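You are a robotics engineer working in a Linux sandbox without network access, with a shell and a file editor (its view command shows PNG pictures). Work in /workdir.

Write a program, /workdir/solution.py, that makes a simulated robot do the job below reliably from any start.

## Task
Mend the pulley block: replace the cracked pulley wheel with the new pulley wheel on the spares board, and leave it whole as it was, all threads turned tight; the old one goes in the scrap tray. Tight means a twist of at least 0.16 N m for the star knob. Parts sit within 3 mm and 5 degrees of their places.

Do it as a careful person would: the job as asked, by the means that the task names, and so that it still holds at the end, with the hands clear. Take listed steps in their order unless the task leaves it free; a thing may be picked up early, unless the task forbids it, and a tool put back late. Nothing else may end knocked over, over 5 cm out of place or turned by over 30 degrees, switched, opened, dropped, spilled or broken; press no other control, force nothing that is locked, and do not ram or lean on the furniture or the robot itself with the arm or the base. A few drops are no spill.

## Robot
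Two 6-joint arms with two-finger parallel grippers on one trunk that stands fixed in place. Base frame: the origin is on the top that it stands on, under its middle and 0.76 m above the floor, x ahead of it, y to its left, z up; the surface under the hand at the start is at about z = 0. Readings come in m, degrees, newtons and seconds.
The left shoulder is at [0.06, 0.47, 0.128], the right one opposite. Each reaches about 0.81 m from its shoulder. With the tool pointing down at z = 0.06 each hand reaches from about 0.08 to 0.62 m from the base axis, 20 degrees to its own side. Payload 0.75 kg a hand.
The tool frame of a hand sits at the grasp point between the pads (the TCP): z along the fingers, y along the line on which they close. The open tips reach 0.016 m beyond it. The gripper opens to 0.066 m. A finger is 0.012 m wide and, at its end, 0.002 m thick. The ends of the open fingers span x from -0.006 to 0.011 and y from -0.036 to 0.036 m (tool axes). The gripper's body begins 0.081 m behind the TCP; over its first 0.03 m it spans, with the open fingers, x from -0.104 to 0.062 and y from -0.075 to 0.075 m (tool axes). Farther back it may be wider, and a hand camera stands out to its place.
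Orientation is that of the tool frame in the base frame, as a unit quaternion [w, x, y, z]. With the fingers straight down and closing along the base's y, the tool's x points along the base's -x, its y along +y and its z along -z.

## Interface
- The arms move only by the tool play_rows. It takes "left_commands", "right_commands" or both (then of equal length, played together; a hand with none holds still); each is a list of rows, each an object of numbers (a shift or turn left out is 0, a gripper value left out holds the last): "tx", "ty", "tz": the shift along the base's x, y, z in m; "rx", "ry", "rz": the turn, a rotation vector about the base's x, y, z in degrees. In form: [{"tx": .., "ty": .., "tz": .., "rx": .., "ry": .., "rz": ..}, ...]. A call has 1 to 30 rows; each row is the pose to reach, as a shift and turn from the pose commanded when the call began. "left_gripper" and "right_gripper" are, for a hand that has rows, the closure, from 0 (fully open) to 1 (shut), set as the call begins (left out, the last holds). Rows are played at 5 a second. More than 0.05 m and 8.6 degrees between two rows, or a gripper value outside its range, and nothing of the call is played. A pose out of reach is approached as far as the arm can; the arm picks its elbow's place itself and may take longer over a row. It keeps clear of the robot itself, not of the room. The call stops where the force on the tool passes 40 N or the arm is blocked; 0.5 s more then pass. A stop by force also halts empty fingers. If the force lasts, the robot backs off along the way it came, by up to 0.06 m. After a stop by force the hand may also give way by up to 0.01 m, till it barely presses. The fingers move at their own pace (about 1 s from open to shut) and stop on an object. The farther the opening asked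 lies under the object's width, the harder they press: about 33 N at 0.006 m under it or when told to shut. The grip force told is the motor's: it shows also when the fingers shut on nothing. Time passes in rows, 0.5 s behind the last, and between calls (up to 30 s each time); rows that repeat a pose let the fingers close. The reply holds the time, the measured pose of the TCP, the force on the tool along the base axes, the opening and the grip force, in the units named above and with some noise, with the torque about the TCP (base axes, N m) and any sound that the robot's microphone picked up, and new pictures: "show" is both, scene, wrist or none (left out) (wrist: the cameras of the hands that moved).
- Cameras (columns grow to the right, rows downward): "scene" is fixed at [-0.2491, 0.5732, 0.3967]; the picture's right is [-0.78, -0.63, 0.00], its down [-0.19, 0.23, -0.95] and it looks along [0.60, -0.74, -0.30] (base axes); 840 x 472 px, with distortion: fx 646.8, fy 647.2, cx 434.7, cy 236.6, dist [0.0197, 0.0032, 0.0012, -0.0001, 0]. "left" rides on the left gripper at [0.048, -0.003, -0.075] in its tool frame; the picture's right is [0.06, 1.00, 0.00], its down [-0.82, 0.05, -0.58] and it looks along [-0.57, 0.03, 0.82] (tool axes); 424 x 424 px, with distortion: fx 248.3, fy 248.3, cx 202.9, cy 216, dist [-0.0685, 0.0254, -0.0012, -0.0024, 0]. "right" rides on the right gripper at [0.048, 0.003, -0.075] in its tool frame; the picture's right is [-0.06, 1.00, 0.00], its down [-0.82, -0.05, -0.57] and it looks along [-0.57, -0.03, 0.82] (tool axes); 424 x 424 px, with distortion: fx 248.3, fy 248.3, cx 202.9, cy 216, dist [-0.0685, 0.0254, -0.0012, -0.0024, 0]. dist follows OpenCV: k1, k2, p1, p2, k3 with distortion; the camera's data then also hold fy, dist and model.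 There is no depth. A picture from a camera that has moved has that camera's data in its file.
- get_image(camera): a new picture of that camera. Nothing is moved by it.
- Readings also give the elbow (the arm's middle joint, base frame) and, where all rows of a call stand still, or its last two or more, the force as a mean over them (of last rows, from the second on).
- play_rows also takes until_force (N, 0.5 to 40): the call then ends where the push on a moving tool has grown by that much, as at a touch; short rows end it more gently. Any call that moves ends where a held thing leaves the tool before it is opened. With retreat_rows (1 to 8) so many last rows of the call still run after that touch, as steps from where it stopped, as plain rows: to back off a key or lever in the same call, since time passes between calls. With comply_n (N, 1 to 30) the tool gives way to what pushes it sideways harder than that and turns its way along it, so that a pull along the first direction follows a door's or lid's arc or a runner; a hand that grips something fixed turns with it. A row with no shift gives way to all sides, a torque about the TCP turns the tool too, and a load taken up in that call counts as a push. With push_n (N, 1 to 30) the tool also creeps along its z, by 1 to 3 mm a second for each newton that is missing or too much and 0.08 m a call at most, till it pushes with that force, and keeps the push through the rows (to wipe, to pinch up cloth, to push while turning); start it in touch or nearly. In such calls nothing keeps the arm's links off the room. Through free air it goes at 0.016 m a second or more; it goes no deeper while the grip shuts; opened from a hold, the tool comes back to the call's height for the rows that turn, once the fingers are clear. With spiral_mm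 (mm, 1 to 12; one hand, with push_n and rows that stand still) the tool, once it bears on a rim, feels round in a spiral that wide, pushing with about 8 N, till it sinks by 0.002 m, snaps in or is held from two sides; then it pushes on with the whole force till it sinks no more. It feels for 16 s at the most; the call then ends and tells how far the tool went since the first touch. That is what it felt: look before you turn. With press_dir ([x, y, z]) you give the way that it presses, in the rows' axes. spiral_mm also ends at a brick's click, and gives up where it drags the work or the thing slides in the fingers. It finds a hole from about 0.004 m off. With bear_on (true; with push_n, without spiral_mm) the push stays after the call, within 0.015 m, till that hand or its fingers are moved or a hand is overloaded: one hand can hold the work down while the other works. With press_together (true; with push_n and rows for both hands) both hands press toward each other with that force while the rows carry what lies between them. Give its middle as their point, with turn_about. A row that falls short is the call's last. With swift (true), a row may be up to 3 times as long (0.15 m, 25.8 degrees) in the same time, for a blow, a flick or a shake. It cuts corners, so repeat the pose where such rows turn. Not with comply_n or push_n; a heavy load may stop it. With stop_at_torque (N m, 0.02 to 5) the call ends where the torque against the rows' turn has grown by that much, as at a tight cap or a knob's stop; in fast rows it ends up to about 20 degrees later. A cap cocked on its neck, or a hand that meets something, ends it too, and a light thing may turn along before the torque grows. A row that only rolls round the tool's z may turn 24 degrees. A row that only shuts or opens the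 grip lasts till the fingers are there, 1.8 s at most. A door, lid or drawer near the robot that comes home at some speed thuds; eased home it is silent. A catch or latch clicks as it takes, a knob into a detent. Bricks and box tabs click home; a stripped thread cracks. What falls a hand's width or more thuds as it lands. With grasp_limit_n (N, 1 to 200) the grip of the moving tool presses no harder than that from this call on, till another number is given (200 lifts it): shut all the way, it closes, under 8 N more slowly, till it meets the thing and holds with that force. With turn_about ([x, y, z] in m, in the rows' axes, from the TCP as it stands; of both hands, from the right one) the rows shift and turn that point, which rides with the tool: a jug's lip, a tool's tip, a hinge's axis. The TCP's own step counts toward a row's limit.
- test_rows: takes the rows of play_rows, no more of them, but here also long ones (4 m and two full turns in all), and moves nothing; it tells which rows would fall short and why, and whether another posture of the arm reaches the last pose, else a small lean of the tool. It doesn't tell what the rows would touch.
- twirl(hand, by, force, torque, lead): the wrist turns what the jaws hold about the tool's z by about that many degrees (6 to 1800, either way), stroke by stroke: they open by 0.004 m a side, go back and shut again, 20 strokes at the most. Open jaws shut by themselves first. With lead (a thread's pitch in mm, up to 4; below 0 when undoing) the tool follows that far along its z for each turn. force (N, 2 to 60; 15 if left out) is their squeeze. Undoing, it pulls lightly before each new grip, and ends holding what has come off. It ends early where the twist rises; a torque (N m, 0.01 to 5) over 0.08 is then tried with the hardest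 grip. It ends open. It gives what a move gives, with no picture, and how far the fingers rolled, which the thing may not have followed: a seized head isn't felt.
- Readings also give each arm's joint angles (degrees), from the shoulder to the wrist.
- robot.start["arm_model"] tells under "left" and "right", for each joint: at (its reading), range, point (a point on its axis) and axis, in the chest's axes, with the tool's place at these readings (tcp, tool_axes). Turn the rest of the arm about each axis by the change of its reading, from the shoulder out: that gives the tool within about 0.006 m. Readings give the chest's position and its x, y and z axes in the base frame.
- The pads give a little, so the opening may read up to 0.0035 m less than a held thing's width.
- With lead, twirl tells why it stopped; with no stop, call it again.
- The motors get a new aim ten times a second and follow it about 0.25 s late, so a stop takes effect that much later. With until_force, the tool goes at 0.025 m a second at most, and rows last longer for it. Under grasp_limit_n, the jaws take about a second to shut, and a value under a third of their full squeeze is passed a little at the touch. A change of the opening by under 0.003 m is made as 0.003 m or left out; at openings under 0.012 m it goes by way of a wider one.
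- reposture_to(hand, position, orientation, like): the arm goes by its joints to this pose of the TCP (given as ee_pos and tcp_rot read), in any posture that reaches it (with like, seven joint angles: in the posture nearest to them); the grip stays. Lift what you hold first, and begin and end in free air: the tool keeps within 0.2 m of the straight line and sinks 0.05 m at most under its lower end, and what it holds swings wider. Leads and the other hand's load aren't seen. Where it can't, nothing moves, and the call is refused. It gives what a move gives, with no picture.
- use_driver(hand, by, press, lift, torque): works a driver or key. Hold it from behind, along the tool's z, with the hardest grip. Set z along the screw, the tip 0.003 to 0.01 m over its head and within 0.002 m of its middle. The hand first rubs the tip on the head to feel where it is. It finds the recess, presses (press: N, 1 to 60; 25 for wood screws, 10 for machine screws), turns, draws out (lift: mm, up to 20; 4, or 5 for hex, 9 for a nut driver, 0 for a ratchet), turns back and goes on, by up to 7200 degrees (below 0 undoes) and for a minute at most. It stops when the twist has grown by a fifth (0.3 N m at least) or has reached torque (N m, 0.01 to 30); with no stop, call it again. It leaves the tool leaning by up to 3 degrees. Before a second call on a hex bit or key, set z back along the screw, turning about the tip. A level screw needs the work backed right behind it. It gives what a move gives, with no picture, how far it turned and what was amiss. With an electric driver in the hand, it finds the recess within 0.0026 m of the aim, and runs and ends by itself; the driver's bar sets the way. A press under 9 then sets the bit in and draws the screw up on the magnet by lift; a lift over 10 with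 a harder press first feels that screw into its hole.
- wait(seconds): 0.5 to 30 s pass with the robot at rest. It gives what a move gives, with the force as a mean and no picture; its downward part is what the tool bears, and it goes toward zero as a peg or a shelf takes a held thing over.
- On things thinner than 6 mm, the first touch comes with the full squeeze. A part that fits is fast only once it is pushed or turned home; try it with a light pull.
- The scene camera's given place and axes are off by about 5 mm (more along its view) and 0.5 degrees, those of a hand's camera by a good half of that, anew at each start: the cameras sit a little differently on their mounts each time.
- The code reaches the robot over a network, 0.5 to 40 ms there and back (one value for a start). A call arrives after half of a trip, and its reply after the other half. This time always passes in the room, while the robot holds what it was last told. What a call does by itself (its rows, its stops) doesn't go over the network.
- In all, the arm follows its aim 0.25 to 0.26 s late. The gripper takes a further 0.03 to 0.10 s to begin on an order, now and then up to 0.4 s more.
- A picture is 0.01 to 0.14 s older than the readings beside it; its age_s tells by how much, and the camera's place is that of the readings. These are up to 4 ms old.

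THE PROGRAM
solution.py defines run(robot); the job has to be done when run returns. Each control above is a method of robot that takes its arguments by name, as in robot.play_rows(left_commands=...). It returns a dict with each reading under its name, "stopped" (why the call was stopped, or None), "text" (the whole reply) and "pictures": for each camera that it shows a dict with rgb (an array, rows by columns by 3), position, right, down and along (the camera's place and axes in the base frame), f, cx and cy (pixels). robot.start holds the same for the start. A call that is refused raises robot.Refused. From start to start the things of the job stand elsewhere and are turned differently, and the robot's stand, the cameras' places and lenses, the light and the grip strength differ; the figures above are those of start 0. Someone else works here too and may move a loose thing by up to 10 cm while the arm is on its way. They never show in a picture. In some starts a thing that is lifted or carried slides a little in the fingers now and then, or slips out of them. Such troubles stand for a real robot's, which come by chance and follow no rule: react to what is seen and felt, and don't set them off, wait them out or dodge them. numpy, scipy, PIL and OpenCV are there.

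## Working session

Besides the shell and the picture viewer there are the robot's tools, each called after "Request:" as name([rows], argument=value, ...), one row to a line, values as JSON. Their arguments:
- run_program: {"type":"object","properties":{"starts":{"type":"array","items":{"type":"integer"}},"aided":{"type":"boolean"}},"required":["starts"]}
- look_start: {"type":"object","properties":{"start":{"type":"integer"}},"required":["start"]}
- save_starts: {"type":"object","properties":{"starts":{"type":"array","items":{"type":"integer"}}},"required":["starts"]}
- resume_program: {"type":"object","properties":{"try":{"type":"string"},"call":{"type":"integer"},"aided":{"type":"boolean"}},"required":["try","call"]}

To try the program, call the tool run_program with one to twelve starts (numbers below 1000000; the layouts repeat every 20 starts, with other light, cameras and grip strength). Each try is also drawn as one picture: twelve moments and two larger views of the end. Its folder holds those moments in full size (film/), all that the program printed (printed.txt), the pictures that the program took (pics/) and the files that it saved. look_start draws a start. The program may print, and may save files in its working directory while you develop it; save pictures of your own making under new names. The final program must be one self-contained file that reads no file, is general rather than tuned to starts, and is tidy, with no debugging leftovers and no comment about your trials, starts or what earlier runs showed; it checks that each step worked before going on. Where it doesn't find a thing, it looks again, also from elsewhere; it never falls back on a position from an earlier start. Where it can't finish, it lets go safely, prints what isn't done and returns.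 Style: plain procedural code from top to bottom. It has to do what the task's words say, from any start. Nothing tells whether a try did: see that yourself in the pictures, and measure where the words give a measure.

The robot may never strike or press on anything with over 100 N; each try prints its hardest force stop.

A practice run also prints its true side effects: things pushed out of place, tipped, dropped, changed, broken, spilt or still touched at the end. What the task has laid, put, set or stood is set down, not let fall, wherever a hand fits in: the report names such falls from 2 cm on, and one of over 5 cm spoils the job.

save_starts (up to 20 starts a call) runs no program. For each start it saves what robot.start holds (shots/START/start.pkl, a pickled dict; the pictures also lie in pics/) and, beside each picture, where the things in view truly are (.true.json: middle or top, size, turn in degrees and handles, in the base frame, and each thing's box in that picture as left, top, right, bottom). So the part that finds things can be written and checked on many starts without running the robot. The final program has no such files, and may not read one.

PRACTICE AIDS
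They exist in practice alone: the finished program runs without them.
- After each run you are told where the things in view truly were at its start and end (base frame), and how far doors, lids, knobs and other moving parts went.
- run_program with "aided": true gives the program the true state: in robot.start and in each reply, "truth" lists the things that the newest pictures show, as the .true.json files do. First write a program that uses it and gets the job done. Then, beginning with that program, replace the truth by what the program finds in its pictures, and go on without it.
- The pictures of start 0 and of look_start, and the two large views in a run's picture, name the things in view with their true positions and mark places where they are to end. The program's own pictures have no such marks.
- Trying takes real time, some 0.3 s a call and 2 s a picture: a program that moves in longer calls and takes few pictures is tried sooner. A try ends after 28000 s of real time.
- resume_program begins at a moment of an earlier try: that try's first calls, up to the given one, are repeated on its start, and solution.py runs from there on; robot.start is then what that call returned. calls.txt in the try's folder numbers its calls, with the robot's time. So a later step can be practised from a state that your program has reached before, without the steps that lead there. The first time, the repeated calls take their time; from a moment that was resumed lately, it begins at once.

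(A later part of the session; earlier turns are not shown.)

```bash
cd /workdir; ls; wc -l src/*.py
```

```text
__pycache__
mk.sh
my
pics
runs
shots
solution.py
solution_v3_clean.py
src
src_v1
src_v2
src_v3
src_v4
start0
  268 src/a_geom.py
  122 src/b_fit.py
  242 src/c_move.py
  136 src/d_block.py
  278 src/e_parts.py
   70 src/f_bench.py
  326 src/g_handle.py
  114 src/h_knob.py
  175 src/z_run.py
 1731 total
```

```bash
cd /workdir; cat src/a_geom.py src/b_fit.py
```

```text
import itertools
import types

import cv2
import numpy as np
from scipy.optimize import least_squares
from scipy.spatial.transform import Rotation

MM = 0.001
UP = np.array([0.0, 0.0, 1.0])
JOINTS = [0, 1, 3, 4, 5, 6]

JAW = 0.066  # widest opening of the fingers
TIP = 0.0173  # from the TCP to the fingertips
CARRY = 0.125  # height of the TCP at which a held part clears the block

# The block, in its own frame: x runs through both studs, z up from the bench.
BASE_HALF = (0.115, 0.045)
BASE_TOP = 0.012
STUD_X = 0.05
STUD_SHOULDER = 0.062
STUD_TOP = 0.076
KNOB_FOOT = 0.0665
PITCH = 0.00125

S = types.SimpleNamespace()  # what the program knows at the moment


class Trouble(Exception):
    """A step did not work and cannot be repeated."""


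class Slipped(Trouble):
    """The held part has left the fingers."""


# ---------------------------------------------------------------- geometry

def pose(rot=None, pos=(0, 0, 0)):
    out = np.eye(4)
    if rot is not None:
        out[:3, :3] = rot
    out[:3, 3] = pos
    return out


def turn(vector):
    return cv2.Rodrigues(np.asarray(vector, float))[0]


def yaw(degrees):
    return turn(UP * np.radians(degrees))


def twist(six):
    return pose(turn(six[3:]), six[:3])


def inv(a):
    return pose(a[:3, :3].T, -a[:3, :3].T @ a[:3, 3])


def apply(a, points):
    return np.asarray(points) @ a[:3, :3].T + a[:3, 3]


def shifted(a, by):
    return pose(a[:3, :3], a[:3, 3] + by)


def at_height(a, z):
    return shifted(a, (z - a[2, 3]) * UP)


def gap(a, b):
    """Shift and turn (base axes) that take pose b to pose a."""
    return np.r_[a[:3, 3] - b[:3, 3], Rotation.from_matrix(a[:3, :3] @ b[:3, :3].T).as_rotvec()]


def norm(v):
    return float(np.linalg.norm(v))


def heading(v):
    return float(np.degrees(np.arctan2(v[1], v[0])))


def wrapped(angle, period=360.0):
    return (angle + period / 2) % period - period / 2


def bearing(a):
    return heading(a[:3, 0])


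def upright(position, head):
    return pose(yaw(head), position)


def tilt(a):
    return float(np.degrees(np.arccos(np.clip(a[2, 2], -1, 1))))


def pointing_down(head, lean=0.0):
    """Fingers down, camera facing the given heading; lean swings the fingertips that way."""
    return yaw(head) @ turn([0, -np.radians(lean), 0]) @ np.diag([-1.0, 1.0, -1.0])


def ring(radius, z, x=0.0, y=0.0, count=24):
    a = np.linspace(0, 2 * np.pi, count, endpoint=False)
    return np.c_[x + radius * np.cos(a), y + radius * np.sin(a), np.full(count, z)]


def cylinder(radius, low, high, x=0.0):
    return np.r_[ring(radius, low, x), ring(radius, high, x)]


def box(half_x, half_y, low, high):
    return np.array([[x, y, z] for x in (-half_x, half_x) for y in (-half_y, half_y) for z in (low, high)])


def from_axis(points, at, half):
    """Level distance of points from a line that runs that far either way along a pose's x."""
    local = apply(inv(upright(at[:3, 3], bearing(at))), points)
    return np.hypot(np.maximum(np.abs(local[..., 0]) - half, 0), local[..., 1])


# ---------------------------------------------------------------- the arm's model

def read_arm_model(start):
    model = start["arm_model"]["right"]
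    chest = np.array(start["chest position"])
    axes = np.array(model["axis"])[JOINTS]
    S.axes = axes / np.linalg.norm(axes, axis=1)[:, None]
    S.points = np.array(model["point"])[JOINTS] + chest
    S.at = np.array(model["at"])[JOINTS]
    S.limits = np.array(model["range"])[JOINTS]
    S.tool = pose(Rotation.from_matrix(np.array(model["tool_axes"]).T).as_matrix(), model["tcp"] + chest)


def chain(q):
    """Tool pose, joint axes and points on them at the joint angles q."""
    total, axes, points = np.eye(4), [], []
    for axis, point, angle in zip(S.axes, S.points, np.radians(q - S.at)):
        axes.append(total[:3, :3] @ axis)
        points.append(apply(total, point))
        rot = turn(axis * angle)
        total = total @ pose(rot, point - rot @ point)
    return total @ S.tool, np.array(axes), np.array(points)


def solve_joints(target, q):
    q = np.array(q, float)
    for _ in range(60):
        tool, axes, points = chain(q)
        jac = np.r_[np.cross(axes, tool[:3, 3] - points).T, axes.T]
        step = np.linalg.solve(jac.T @ jac + 1e-6 * np.eye(6), jac.T @ gap(target, tool))
        size = np.abs(step).max()
        q += np.degrees(step) * min(1.0, 0.3 / (size + 1e-12))
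        if size < 1e-6:
            break
    return q


def read_pose(reply):
    w, x, y, z = reply["right_tcp_rot"]
    return pose(Rotation.from_quat([x, y, z, w]).as_matrix(), reply["right_ee_pos"])


def read_joints(reply):
    return solve_joints(read_pose(reply), np.array(reply["right_joint angles"])[JOINTS])


def levers(q):
    """The lever on which the hand's weight bends each joint, in metres."""
    tool, axes, points = chain(q)
    return np.einsum("ij,ij->i", np.cross(apply(tool, [0.01, 0, -0.12]) - points, -UP), axes)


def joint_errors(lever, cal):
    """True joint angles less the read ones: a zero error and a bend under load."""
    return cal[:6] + cal[6:12] * lever


def true_pose(q):
    return chain(q + joint_errors(levers(q), S.cal))[0]


def joints_for(target, near):
    q = solve_joints(target, near)
    return q - joint_errors(levers(q), S.cal)


def outward(point):
    """Heading from the shoulder to a point."""
    return heading(point[:2] - S.points[0, :2])


def joints_near(target, near):
    """Joint angles for a true pose, with the wrist's roll inside its range."""
    seed = np.array(near, float)
    seed[0] = outward(target[:3, 3])
    seed[5] = wrapped(seed[0] - heading(-target[:3, 0]))
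    return joints_for(target, seed)


def reachable(target):
    """Whether the joints reach a pose, with the gripper's body clear of the arm's own foot."""
    q = joints_near(target, [0, 20, 100, 0, 60, 0])
    inside = (q > S.limits[:, 0] + 4).all() and (q < S.limits[:, 1] - 4).all() and q[2] > 25
    x, y, z = chain(q)[0][:3, 3] - S.points[0] * [1, 1, 0]
    clear = z > 0.1 or np.hypot(x, y) > 0.148 + 0.042 * min(1, abs(q[5]) / 55)
    return inside and clear and norm(gap(target, true_pose(q))) < 0.005


def first_reachable(targets):
    for target in targets:
        if reachable(target):
            return target
    raise Trouble("a place lies out of the arm's reach")


def camera_mount(cal):
    return S.nominal_mount @ twist(np.r_[cal[12:15] * MM, np.radians(cal[15:18])])


# ---------------------------------------------------------------- pictures

def camera_of(pic):
    return true_pose(pic["q"]) @ camera_mount(S.cal)


def project(pic, points):
    """Pixels of points given in the camera's frame."""
    z = np.maximum(points[..., 2], 1e-3)
    x, y = points[..., 0] / z, points[..., 1] / z
    k1, k2, p1, p2, k3 = pic["dist"]
    r = np.minimum(x * x + y * y, 2.5)
    g = 1 + r * (k1 + r * (k2 + r * k3))
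    return np.stack([pic["f"] * (x * g + 2 * p1 * x * y + p2 * (r + 2 * x * x)) + pic["cx"],
                     pic["fy"] * (y * g + p1 * (r + 2 * y * y) + 2 * p2 * x * y) + pic["cy"]], -1)


def rays(pic, pixels):
    matrix = np.array([[pic["f"], 0, pic["cx"]], [0, pic["fy"], pic["cy"]], [0, 0, 1]])
    flat = cv2.undistortPoints(np.asarray(pixels, float).reshape(-1, 1, 2), matrix, np.array(pic["dist"]))
    return np.c_[flat[:, 0], np.ones(len(flat))]


def on_plane(pic, pixels, z):
    camera = camera_of(pic)
    ray = rays(pic, pixels) @ camera[:3, :3].T
    return camera[:3, 3] + ray * ((z - camera[2, 3]) / np.minimum(ray[:, 2], -1e-3))[:, None]


def sample(image, pixels, fill=None):
    maps = np.clip(pixels, -99, 9999).astype(np.float32).reshape(len(pixels), -1, 2)
    border = cv2.BORDER_REPLICATE if fill is None else cv2.BORDER_CONSTANT
    out = cv2.remap(image, maps, None, cv2.INTER_LINEAR, borderMode=border, borderValue=fill or 0)
    return out.reshape(pixels.shape[:-1] + image.shape[2:])


def paint(mask, pic, points):
    """Marks the outline of a convex body, given by points in the camera's frame."""
    points = points[points[:, 2] > 0.005]
    if len(points) > 2:
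        pixels = np.clip(project(pic, points), -3000, 3000)
        cv2.fillConvexPoly(mask, cv2.convexHull(np.round(pixels).astype(np.int32)), 1)


# ---------------------------------------------------------------- outlines

# One finger in the tool's frame, with y counted outward from its pad.
FINGER = np.array([[9, 0, 16], [-1, 0, 16], [9, 2, 16], [-1, 2, 16], [-7, 1, -21], [11.5, 1, -21], [11, 20, -21],
                   [-7, 20, -21], [-13, 2, -70], [13, 2, -70], [13, 50, -35], [13, 40, -70]]) * MM
FINGER_SLIDE = np.array([[x, y, z] for x in (-12, 15) for y in (22, 75) for z in (-36, -60)]) * MM


def hidden(pic, bodies=()):
    """Mask of what the fingers and the given convex bodies (points in the base frame) cover."""
    mask = np.zeros(pic["rgb"].shape[:2], np.uint8)
    from_tool = inv(camera_mount(S.cal))
    for side in (1, -1):
        for shape in (FINGER, FINGER_SLIDE):
            paint(mask, pic, apply(from_tool, (shape + [0, pic["opening"] / 2, 0]) * [1, side, 1]))
    from_base = inv(camera_of(pic))
    for body in bodies:
        paint(mask, pic, apply(from_base, body))
    mask[[0, -1]] = 1
    mask[:, [0, -1]] = 1
    return cv2.dilate(mask, np.ones((3, 3), np.uint8))


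def edges(points, along, outward, foot=None):
    """Rows of an outline: point, direction, outward side, and the height at which the edge shows
    when its wall faces the camera."""
    return np.c_[points, along, outward, points[:, 2] if foot is None else np.full(len(points), foot)]


def edge_line(a, b, count, outward, foot=None):
    a, b = np.array(a, float), np.array(b, float)
    points = a + np.linspace(0, 1, count)[:, None] * (b - a)
    return edges(points, np.tile((b - a) / norm(b - a), (count, 1)), np.tile(outward, (count, 1)), foot)


def edge_ring(radius, z, count, x=0.0, y=0.0, foot=None):
    out = ring(1.0, 0.0, count=count)
    return edges(ring(radius, z, x, y, count), np.cross(UP, out), out, foot)


def edge_box(half_x, half_y, z, step, corner, foot=None):
    """A rectangle with round corners."""
    x, y = half_x - corner, half_y - corner
    pieces = []
    for s in (1, -1):
        pieces.append(edge_line([-x, s * half_y, z], [x, s * half_y, z], int(2 * x / step), [0, s, 0], foot))
        pieces.append(edge_line([s * half_x, -y, z], [s * half_x, y, z], int(3 * y / step), [s, 0, 0], foot))
        for t in (1, -1):
            arc = edge_ring(corner, z, 4 * int(2 * corner / step + 1), s * x, t * y, foot)
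            pieces.append(arc[(s * arc[:, 6] > 0.1) & (t * arc[:, 7] > 0.1)])
    return np.concatenate(pieces)


def facing(outline, eye):
    """The points of an outline as they show from one or many places given in its own frame."""
    toward = ((eye[..., None, :] - outline[:, :3]) * outline[:, 6:9]).sum(-1) > 0
    return outline[:, :3] + (toward * (outline[:, 9] - outline[:, 2]))[..., None] * UP


def measure_edges(view, seen, outline, reach, contrast):
    """Looks across the projected outline for the steepest change of a colour image, or for the
    steepest outward rise of a grey one."""
    pic, image, mask = view
    points = facing(outline, inv(seen)[:3, 3])
    pixels = project(pic, apply(seen, points))
    along = project(pic, apply(seen, points + 1e-4 * outline[:, 3:6])) - pixels
    across = project(pic, apply(seen, points + 1e-4 * outline[:, 6:9])) - pixels
    normal = np.c_[along[:, 1], -along[:, 0]] / (np.linalg.norm(along, axis=1)[:, None] + 1e-12)
    normal *= np.where((normal * across).sum(1) < 0, -1, 1)[:, None]
    steps = np.arange(-reach - 1, reach + 1.01, 0.25)
    lines = pixels[:, None] + steps[None, :, None] * normal[:, None]
    profile = sample(image, lines)
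    rise = profile[:, 6:] - profile[:, :-6]
    if rise.ndim == 3:
        rise = np.linalg.norm(rise, axis=2)
    rise[sample(mask, lines[:, 3:-3], fill=1) > 0] = 0
    steps, rows = steps[3:-3], np.arange(len(outline))
    best = np.clip((rise * (1 - 0.5 * (steps / (reach + 1)) ** 2)).argmax(1), 1, len(steps) - 2)
    before, peak, after = rise[rows, best - 1], rise[rows, best], rise[rows, best + 1]
    offset = steps[best] + 0.125 * np.clip((before - after) / np.minimum(before - 2 * peak + after, -1e-6), -4, 4)
    visible = sample(mask, pixels, fill=1) == 0
    found = visible & (peak > contrast) & (np.minimum(before, after) > 0) & (np.abs(offset) < reach)
    return points[found], (pixels + offset[:, None] * normal)[found], normal[found], int(visible.sum())


def fit_outline(view, outline, guess, spread, reaches, contrast=5):
    """Fits a thing's pose to the edges in a view: a picture, the image to search and a mask.

    spread says how far (mm and degrees, in the thing's axes) the pose may be off the guess.
    """
    spread = np.r_[np.array(spread[:3]) * MM, np.radians(spread[3:])]
    seen, six = inv(camera_of(view[0])) @ guess, np.zeros(6)
    for reach in reaches:
        points, goal, normal, visible = measure_edges(view, seen @ twist(six), outline, reach, contrast)

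        def misfit(x):
            return ((project(view[0], apply(seen @ twist(x), points)) - goal) * normal).sum(1)

        for _ in range(4):
            miss = misfit(six)
            jac = np.stack([(misfit(six + 1e-6 * e) - miss) / 1e-6 for e in np.eye(6)], 1)
            scale = max(0.4, reach / 4)
            weight = 1 / (1 + (miss / scale) ** 2) / (2 * scale) ** 2
            info = (jac * weight[:, None]).T @ jac
            six -= np.linalg.solve(info + np.diag(spread ** -2), jac.T @ (weight * miss) + six / spread ** 2)
    good = int((np.abs(misfit(six)) < 0.8).sum())
    return types.SimpleNamespace(at=guess @ twist(six), info=info, good=good, share=good / max(1, visible))


def smooth(pic):
    return cv2.GaussianBlur(pic["rgb"].astype(np.float32), (0, 0), 0.9)


def colours(pic):
    """The picture, with its dark tones lifted."""
    return cv2.GaussianBlur(np.sqrt(pic["rgb"].astype(np.float32) * 255), (0, 0), 0.6)


def brightness(pic):
    return cv2.GaussianBlur(pic["rgb"][..., 0].astype(np.float32), (0, 0), 0.6)
```

```bash
cd /workdir; cat src/c_move.py src/d_block.py
```

```text
# ---------------------------------------------------------------- moving

PRELOAD = np.array([0.5, 0.5, 0.8, 0.7, 0.8, 0.7])  # run-up of each joint before a fine stop, degrees


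def note(reply):
    S.reply, S.q = reply, read_joints(reply)
    S.stopped = bool(reply["stopped"]) or "out of reach" in reply["text"]
    if S.stopped:
        restart_aim()
    if S.held and opening() < S.held.kind.width - 0.008:
        raise Slipped("the %s has slipped" % S.held.kind.name)


def hand():
    return true_pose(S.q)


def opening():
    return S.reply["right_finger_gap"]


def row_of(six):
    return dict(zip(("tx", "ty", "tz", "rx", "ry", "rz"), map(float, np.r_[six[:3], np.degrees(six[3:])])))


def lag_terms(q, sides):
    """How far the aim must lead the joints is these terms times S.lag: each joint's sag, its friction
    on the side that it came from, and the offset (mm, degrees) of the robot's aim from ours."""
    tool, axes, points = chain(q)
    back = np.linalg.pinv(np.r_[np.cross(axes, tool[:3, 3] - points).T, axes.T], 1e-3)
    return np.c_[np.eye(6), np.diag(sides), np.degrees(back[:, :3]) * MM, back[:, 3:] @ tool[:3, :3]]


def learn_lag():
    """One step of a Kalman filter, after the arm has come to rest in free air."""
    terms = lag_terms(S.q, S.sides)
    gain = S.lag_cover @ terms.T @ np.linalg.inv(terms @ S.lag_cover @ terms.T + np.eye(6) * 0.13 ** 2)
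    S.lag = S.lag + gain @ np.clip(S.aim - S.q - terms @ S.lag, -1.5, 1.5)
    S.lag_cover = S.lag_cover - gain @ terms @ S.lag_cover


def doubt_lag(sag):
    S.lag_cover = S.lag_cover + np.diag(np.r_[sag * np.array([0.4, 1, 1, 0.4, 0.6, 0.4]), [sag / 8] * 6, [0] * 6] ** 2)


def restart_aim():
    """After a stop the robot aims at where the hand stands."""
    S.goal, S.aim, S.sides = S.q.copy(), S.q.copy(), np.zeros(6)
    S.lag[12:] = 0
    S.lag_cover[12:], S.lag_cover[:, 12:] = 0, 0
    S.lag_cover[12:, 12:] = np.diag([3, 3, 4, 0.7, 0.7, 0.5]) ** 2
    doubt_lag(0.3)


def play(path, free=True, **options):
    """Plays a path of joint angles. Returns False if the robot stopped it."""
    doubt_lag(0.08 + 0.01 * min(15, np.abs(path[-1] - S.goal)[1:5].max()))
    aims = [S.aim]
    for q in path:
        S.sides = np.clip(S.sides + (q - S.goal) / 0.08, -1, 1)
        S.goal = q
        last, aim = aims[-1], q + lag_terms(q, S.sides) @ S.lag
        step = gap(chain(aim)[0], chain(last)[0])
        rolls_only = np.abs(aim - last)[:5].max() < 0.6
        count = int(max(norm(step[:3]) / 0.045, np.degrees(norm(step[3:])) / (23.5 if rolls_only else 8))) + 1
        aims += [last + (aim - last) * (k + 1) / count for k in range(count)]
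    aims = aims[1:]
    while aims:
        batch, aims = aims[:30], aims[30:]
        first = chain(S.aim)[0]
        reply = S.robot.play_rows(right_commands=[row_of(gap(chain(a)[0], first)) for a in batch], **options)
        S.aim = batch[-1]
        note(reply)
        if S.stopped:
            return False
    if free:
        learn_lag()
    return True


def within_reach(goal, near):
    """Joint angles for a pose on the way, drawn toward the shoulder where the elbow would straighten."""
    for pull in np.arange(0, 0.08, 0.003):
        nearer = shifted(goal, -pull * yaw(outward(goal[:3, 3]))[:, 0])
        q = joints_for(nearer, near)
        if q[2] > 20 and norm(gap(nearer, true_pose(q))) < 0.02:
            return q
    raise Trouble("the way leads out of the arm's reach")


def line(start, target, step=0.025, ease=True):
    """Joint angles along a straight way from the joint angles start to a true pose."""
    first = true_pose(start)
    way = gap(target, first)
    roll = joints_near(target, start)[5] - start[5]
    swing = np.radians(wrapped(heading(-target[:3, 0]) - heading(-first[:3, 0])))
    needed = np.radians(outward(target[:3, 3]) - outward(first[:3, 3]) - roll)
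    swing += 2 * np.pi * np.round((needed - swing) / (2 * np.pi))
    rest = Rotation.from_matrix(turn(-swing * UP) @ target[:3, :3] @ first[:3, :3].T).as_rotvec()
    count = int(np.ceil(max(norm(way[:3]) / step, np.degrees(np.hypot(swing, norm(rest))) / 5.5, 1)))
    shares = list(np.arange(1, count + 1) / count)
    if ease and norm(way[:3]) / count > 0.004:
        shares = [0.4 / count] + shares[:-1] + [1 - 0.4 / count, 1 - 0.1 / count, 1]
    path, q = [], start
    for share in shares:
        goal = pose(turn(share * swing * UP) @ turn(share * rest) @ first[:3, :3], first[:3, 3] + share * way[:3])
        q = within_reach(goal, q)
        path.append(q)
    return path


def move(*targets, step=0.025, free=True, **options):
    path = [S.goal]
    for target in targets:
        if target is targets[-1] or norm(gap(target, true_pose(path[-1]))) > 0.001:
            path += line(path[-1], target, step)
    return play(path[1:] + [path[-1]], free, **options)


def aimed():
    return true_pose(S.goal)


def beyond_verge(at):
    """How far a pose lies outside the work place, where tall things may stand. Its verge runs by the new wheel."""
    return max(0.0, apply(inv(S.verge), at[:3, 3])[0] - 0.005)


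def drawn_in(at):
    """A pose beyond the verge, moved toward the block to where the hand can rise freely."""
    return shifted(at, -min(beyond_verge(at), 0.04) * S.verge[:3, 0])


def travel(target):
    """Goes to a pose through free air: up, across and down."""
    for height in CARRY + np.array([0, 0.03, 0.06]):
        here, stops = aimed(), []
        if norm(gap(target, here)[:2]) > 0.012 or norm(gap(target, here)[3:]) > 0.3:
            if here[2, 3] < height - 0.004:
                stops += [drawn_in(here), at_height(drawn_in(here), height)]
            if target[2, 3] < height - 0.004:
                stops += [at_height(drawn_in(target), height), drawn_in(target)]
        if move(*stops, target):
            return
    raise Trouble("the arm is blocked")


def creep(z, step=0.0015):
    """Moves straight up or down where the hand may meet something; returns how far it stays short."""
    start = aimed()
    move(at_height(start, z), step=step, free=False)
    return (z - hand()[2, 3]) * np.sign(z - start[2, 3])


def feel_down(z):
    """Lowers the hand a centimetre at a time. Returns False if it meets something on the way."""
    start = aimed()[2, 3]
    return all(creep(stop, 0.003) < 0.005 for stop in np.linspace(start, z, int((start - z) / 0.01) + 2)[1:])


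def measure_drag():
    """The force that the joints' friction alone shows while the hand rises here."""
    creep(aimed()[2, 3] + 0.012, 0.002)
    S.drag = -S.reply["right_ft_force"][2]


def held_back():
    """Whether something holds the rising hand back."""
    return -S.reply["right_ft_force"][2] > S.drag + 6.5


def settle(target, within=0.5 * MM, tries=5):
    """Stops at a pose as closely as the joints allow, with each joint ready to go on downward."""
    if norm(gap(target, aimed())[:3]) > 0.005 or norm(gap(target, aimed())[3:]) > 0.1:
        move(shifted(target, 0.003 * UP))
    for attempt in range(tries):
        q = joints_near(target, S.goal)
        lower = joints_for(shifted(target, -0.01 * UP), q) - q
        run_up = PRELOAD * np.array([1, np.sign(lower[1]), np.sign(lower[2]), -1, np.sign(lower[4]), 1])
        play([q - run_up * k for k in (1, 1, 0.7, 0.45, 0.25, 0.1, 0, 0)])
        miss = gap(target, hand())
        near = max(norm(miss[:2]), abs(miss[2]) / 2) < within * (1 + 0.2 * attempt) and norm(miss[3:]) < 0.012
        if near or S.stopped:
            return


def grip(width):
    """Sets the opening; 0 shuts the fingers."""
    for _ in range(3):
        note(S.robot.play_rows(right_commands=[{}] * 3, right_gripper=float(np.clip(1 - width / JAW, 0, 1))))
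        if not S.stopped:
            return


def spin(degrees, rise=0.0, rate=20, **options):
    """Rolls the wrist alone, anticlockwise from above, while the hand rises that far."""
    count = int(abs(degrees) / rate) + 1
    start = S.goal.copy()
    end = joints_for(shifted(true_pose(start), rise * UP), start) if rise else start.copy()
    end[5] = start[5] - degrees
    return play([start + (end - start) * min(1, (k + 1) / count) for k in range(count + 1)], **options)


def measure_friction():
    """Rocks all joints to and fro, so that the filter learns how far each trails its aim."""
    middle, swing = S.goal.copy(), np.array([2.0, 2.5, -2.5, -2.0, 2.5, 2.0])
    for side in (1, -1, 1, -1):
        play([middle + swing * side * k for k in (-0.3, 0.3, 0.7, 0.9, 1, 1)])


def clear_left_arm():
    """The left arm is not needed: it goes to its own side."""
    way = np.array([0.3, 0.42, 0.28]) - S.reply["left_ee_pos"]
    if way[1] > 0:
        count = int(norm(way) / 0.03) + 2
        note(S.robot.play_rows(left_commands=[row_of(np.r_[way * (k + 1) / count, 0, 0, 0]) for k in range(count)]))


def look():
    """A picture from the hand, with the joint angles and the opening that go with it."""
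    note(S.robot.play_rows(right_commands=[{}], show="wrist"))
    return dict(S.reply["pictures"]["right"], q=S.q.copy(), opening=opening())


def start_up(robot):
    S.robot, S.held = robot, None
    read_arm_model(robot.start)
    note(robot.start)
    pic = robot.start["pictures"]["right"]
    axes = Rotation.from_matrix(np.c_[pic["right"], pic["down"], pic["along"]]).as_matrix()
    S.nominal_mount = inv(read_pose(robot.start)) @ pose(axes, pic["position"])
    S.cal = np.zeros(18)
    S.lag = np.r_[np.zeros(6), 0.14, 1.0, 0.45, 0.1, 0.25, 0.22, np.zeros(6)]
    S.lag_cover = np.diag(np.r_[0.2, 1, 1, 0.2, 1, 0.2, 0.06, 0.3, 0.2, 0.06, 0.12, 0.12, np.zeros(6)]) ** 2
    S.views, S.finger_view, S.block = [], None, None
    S.things, S.pics, S.tray = [], [], None
    S.verge = upright([0, -1, 0], -90)
    restart_aim()
    learn_lag()


# ---------------------------------------------------------------- the block and the calibration

# How far the arm's zeros, its bends and the camera's mount may be off.
CAL_SPREAD = np.array([1.5, 1, 1, 3, 3, 3, 0.01, 1.5, 1.5, 5, 5, 0.01, 3, 3, 3, 0.35, 0.35, 0.35])
BASE_OUTLINE = np.concatenate([edge_box(*BASE_HALF, BASE_TOP, 0.005, 0.0124, foot=0)] + [
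    edge_ring(0.0049, BASE_TOP + 0.0006, 12, x, y) for x in (0.101, -0.101) for y in (0.028, -0.028)])
STACK = [box(0.082, 0.019, 0.05, 0.058)] + [
    cylinder(radius, low, high, x) for x in (STUD_X, -STUD_X) for radius, low, high in ((0.03, 0.02, 0.042),
                                                                                         (0.021, 0.06, 0.093))]


def held_body(pic):
    return [apply(true_pose(pic["q"]) @ S.held.hold, S.held.kind.body)] if S.held else []


def fit_block(pic, guess, spread, reaches):
    """Fits the dark base against the brighter bench."""
    view = pic, brightness(pic), hidden(pic, [apply(guess, body) for body in STACK] + held_body(pic))
    return fit_outline(view, BASE_OUTLINE, guess, spread, reaches, 4)


def fit_block_freely(pic, guess):
    for reaches in ((14, 10, 6, 4), (4, 2.5, 2)):
        fit = fit_block(pic, guess, [20, 20, 8, 4, 4, 6], reaches)
        guess = fit.at
    return fit if fit.share > 0.62 and fit.good > 50 else None


def set_block(at):
    S.block = upright(apply(at, [0, 0, 0.05]) * [1, 1, 0], bearing(at))


def add_view(pic, fit):
    """Keeps a sighting of the block for the calibration."""
    cover = np.linalg.inv(fit.info + np.diag([1e2] * 3 + [1.0] * 3)) + np.diag([0.2 * MM] * 3 + [0.001] * 3) ** 2
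    weight = np.linalg.cholesky(np.linalg.inv(cover)).T
    S.views.append((pic["q"], levers(pic["q"]), inv(camera_of(pic)) @ fit.at, weight))


def calibrate():
    """Fits the arm's errors, the camera's mount and the block's place to all sightings."""
    def unpack(x):
        return x[:18] * CAL_SPREAD, upright([x[18] / 100, x[19] / 100, 0], x[20])

    def misfit(x):
        cal, block = unpack(x)
        mount, out = camera_mount(cal), [x[:18]]
        for q, lever, seen, weight in S.views:
            camera = chain(q + joint_errors(lever, cal))[0] @ mount
            miss = weight @ gap(inv(camera @ seen) @ block, np.eye(4))
            out.append(miss / (1 + miss @ miss / 25) ** 0.25)
        if S.finger_view is not None:
            out.append(inv(mount @ S.finger_view)[:3, 3] / (0.3 * MM))
        return np.concatenate(out)

    start = np.r_[S.cal / CAL_SPREAD, S.block[:2, 3] * 100, bearing(S.block)]
    S.cal, S.block = unpack(least_squares(misfit, start, method="lm", max_nfev=200, ftol=1e-4).x)


def fit_fingers(pics):
    """Where the open fingers stand in the camera's view tells how the camera sits on the hand."""
    pad = [0, np.mean([pic["opening"] for pic in pics]) / 2, 0]
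    lines = [([7.5, 0, 16], [0.5, 0, 16], 8, [0, 0, 1]), ([-1.4, 0, 11.8], [-8.7, 0, -32], 16, [-1, 0, 0]),
             ([10, 3.4, 11.8], [10, 25, -5.5], 16, [0, 0.6, 0.8])]
    outline = np.concatenate([edge_line(np.array(a) * MM + pad, np.array(b) * MM + pad, count, side)
                              for a, b, count, side in lines])
    outline = np.r_[outline, outline * [1, -1, 1, 1, -1, 1, 1, -1, 1, 1]]
    image = np.percentile([brightness(pic) for pic in pics], 80, axis=0).astype(np.float32)
    view = pics[0], image, np.zeros(image.shape, np.uint8)
    fit = fit_outline(view, outline, true_pose(pics[0]["q"]), [8, 8, 8, 0.05, 0.05, 0.05], (24, 12, 6, 3, 2), 8)
    if fit.share > 0.6:
        S.finger_view = inv(camera_of(pics[0])) @ fit.at


def spot_block(pic):
    """Two red knobs a stud's distance apart, with the base's outline under them."""
    rgb = smooth(pic)
    red = (rgb[..., 0] - rgb[..., 1:].max(2)) / (rgb[..., 0] + 25) > 0.36
    knobs, fits = [], []
    for contour in cv2.findContours(red.astype(np.uint8), cv2.RETR_EXTERNAL, cv2.CHAIN_APPROX_NONE)[0]:
        middle, sides, _ = cv2.minAreaRect(on_plane(pic, contour[:, 0], 0.085)[:, :2].astype(np.float32))
        if 0.024 < min(sides) and max(sides) < 0.07:
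            knobs.append(np.r_[middle, 0])
    for a, b in itertools.combinations(knobs, 2):
        if abs(norm(a - b) - 2 * STUD_X) < 0.022:
            away = outward((a + b) / 2)
            fits.append(fit_block_freely(pic, upright((a + b) / 2, away + wrapped(heading(a - b) - away, 180))))
    return max((fit for fit in fits if fit and tilt(fit.at) < 14), key=lambda fit: fit.good, default=None)


def look_at(point, head, height, lean=0.0):
    """A picture from that height over the bench, with the point clear of the fingers and what they hold."""
    aside = 0.5 * (height + 0.075) if S.held else 0
    for head, lean in [(head, lean)] + [(outward(point), more) for more in (0, 10, 20, 30, 40)]:
        back = (height + 0.075 - point[2]) * np.tan(np.radians(12 + lean)) - 0.048 + 0.075 * np.sin(np.radians(lean))
        spot = min((point - yaw(head) @ [back, side, 0] for side in (aside, -aside)), key=lambda p: abs(p[0] - 0.25))
        target = pose(pointing_down(head, lean), np.r_[spot[:2], height])
        if reachable(target):
            travel(target)
            break
    return look()


def find_block():
    for x, y, head in ((0.26, -0.16, 90), (0.26, -0.28, 90), (0.28, -0.04, 80), (0.3, -0.2, 20), (0.22, -0.36, 60)):
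        pic = look_at(np.array([x, y, 0]), head, 0.27)
        fit = spot_block(pic)
        if fit:
            set_block(fit.at)
            add_view(pic, fit)
            calibrate()
            return
    raise Trouble("the pulley block was not found")


def survey_block():
    """Looks at the block from many sides, and so learns where the hand truly is."""
    pics = []
    axis, away = bearing(S.block), outward(S.block[:3, 3])
    views = [(axis, 0, 0.2, 0), (axis, -0.03, 0.15, 14), (away + 65, 0, 0.17, 0), (away + 120, 0, 0.16, -10),
             (away + 30, 0, 0.16, -12), (away - 40, 0, 0.18, 12), (away - 90, 0, 0.15, 0), (away - 140, 0, 0.17, 0),
             (away - 70, 0, 0.23, -8), (axis, 0.06, 0.135, 0), (axis, -0.05, 0.135, 0)]
    for head, along, height, lean in views:
        pic = look_at(apply(S.block, [along, 0, 0.03]), head, height, lean)
        pics.append(pic)
        fit = fit_block_freely(pic, S.block) or spot_block(pic)
        if fit:
            add_view(pic, fit)
            calibrate()
    if len(S.views) < 7:
        raise Trouble("the pulley block could not be measured")
    fit_fingers(pics)
    calibrate()
    return pics
```

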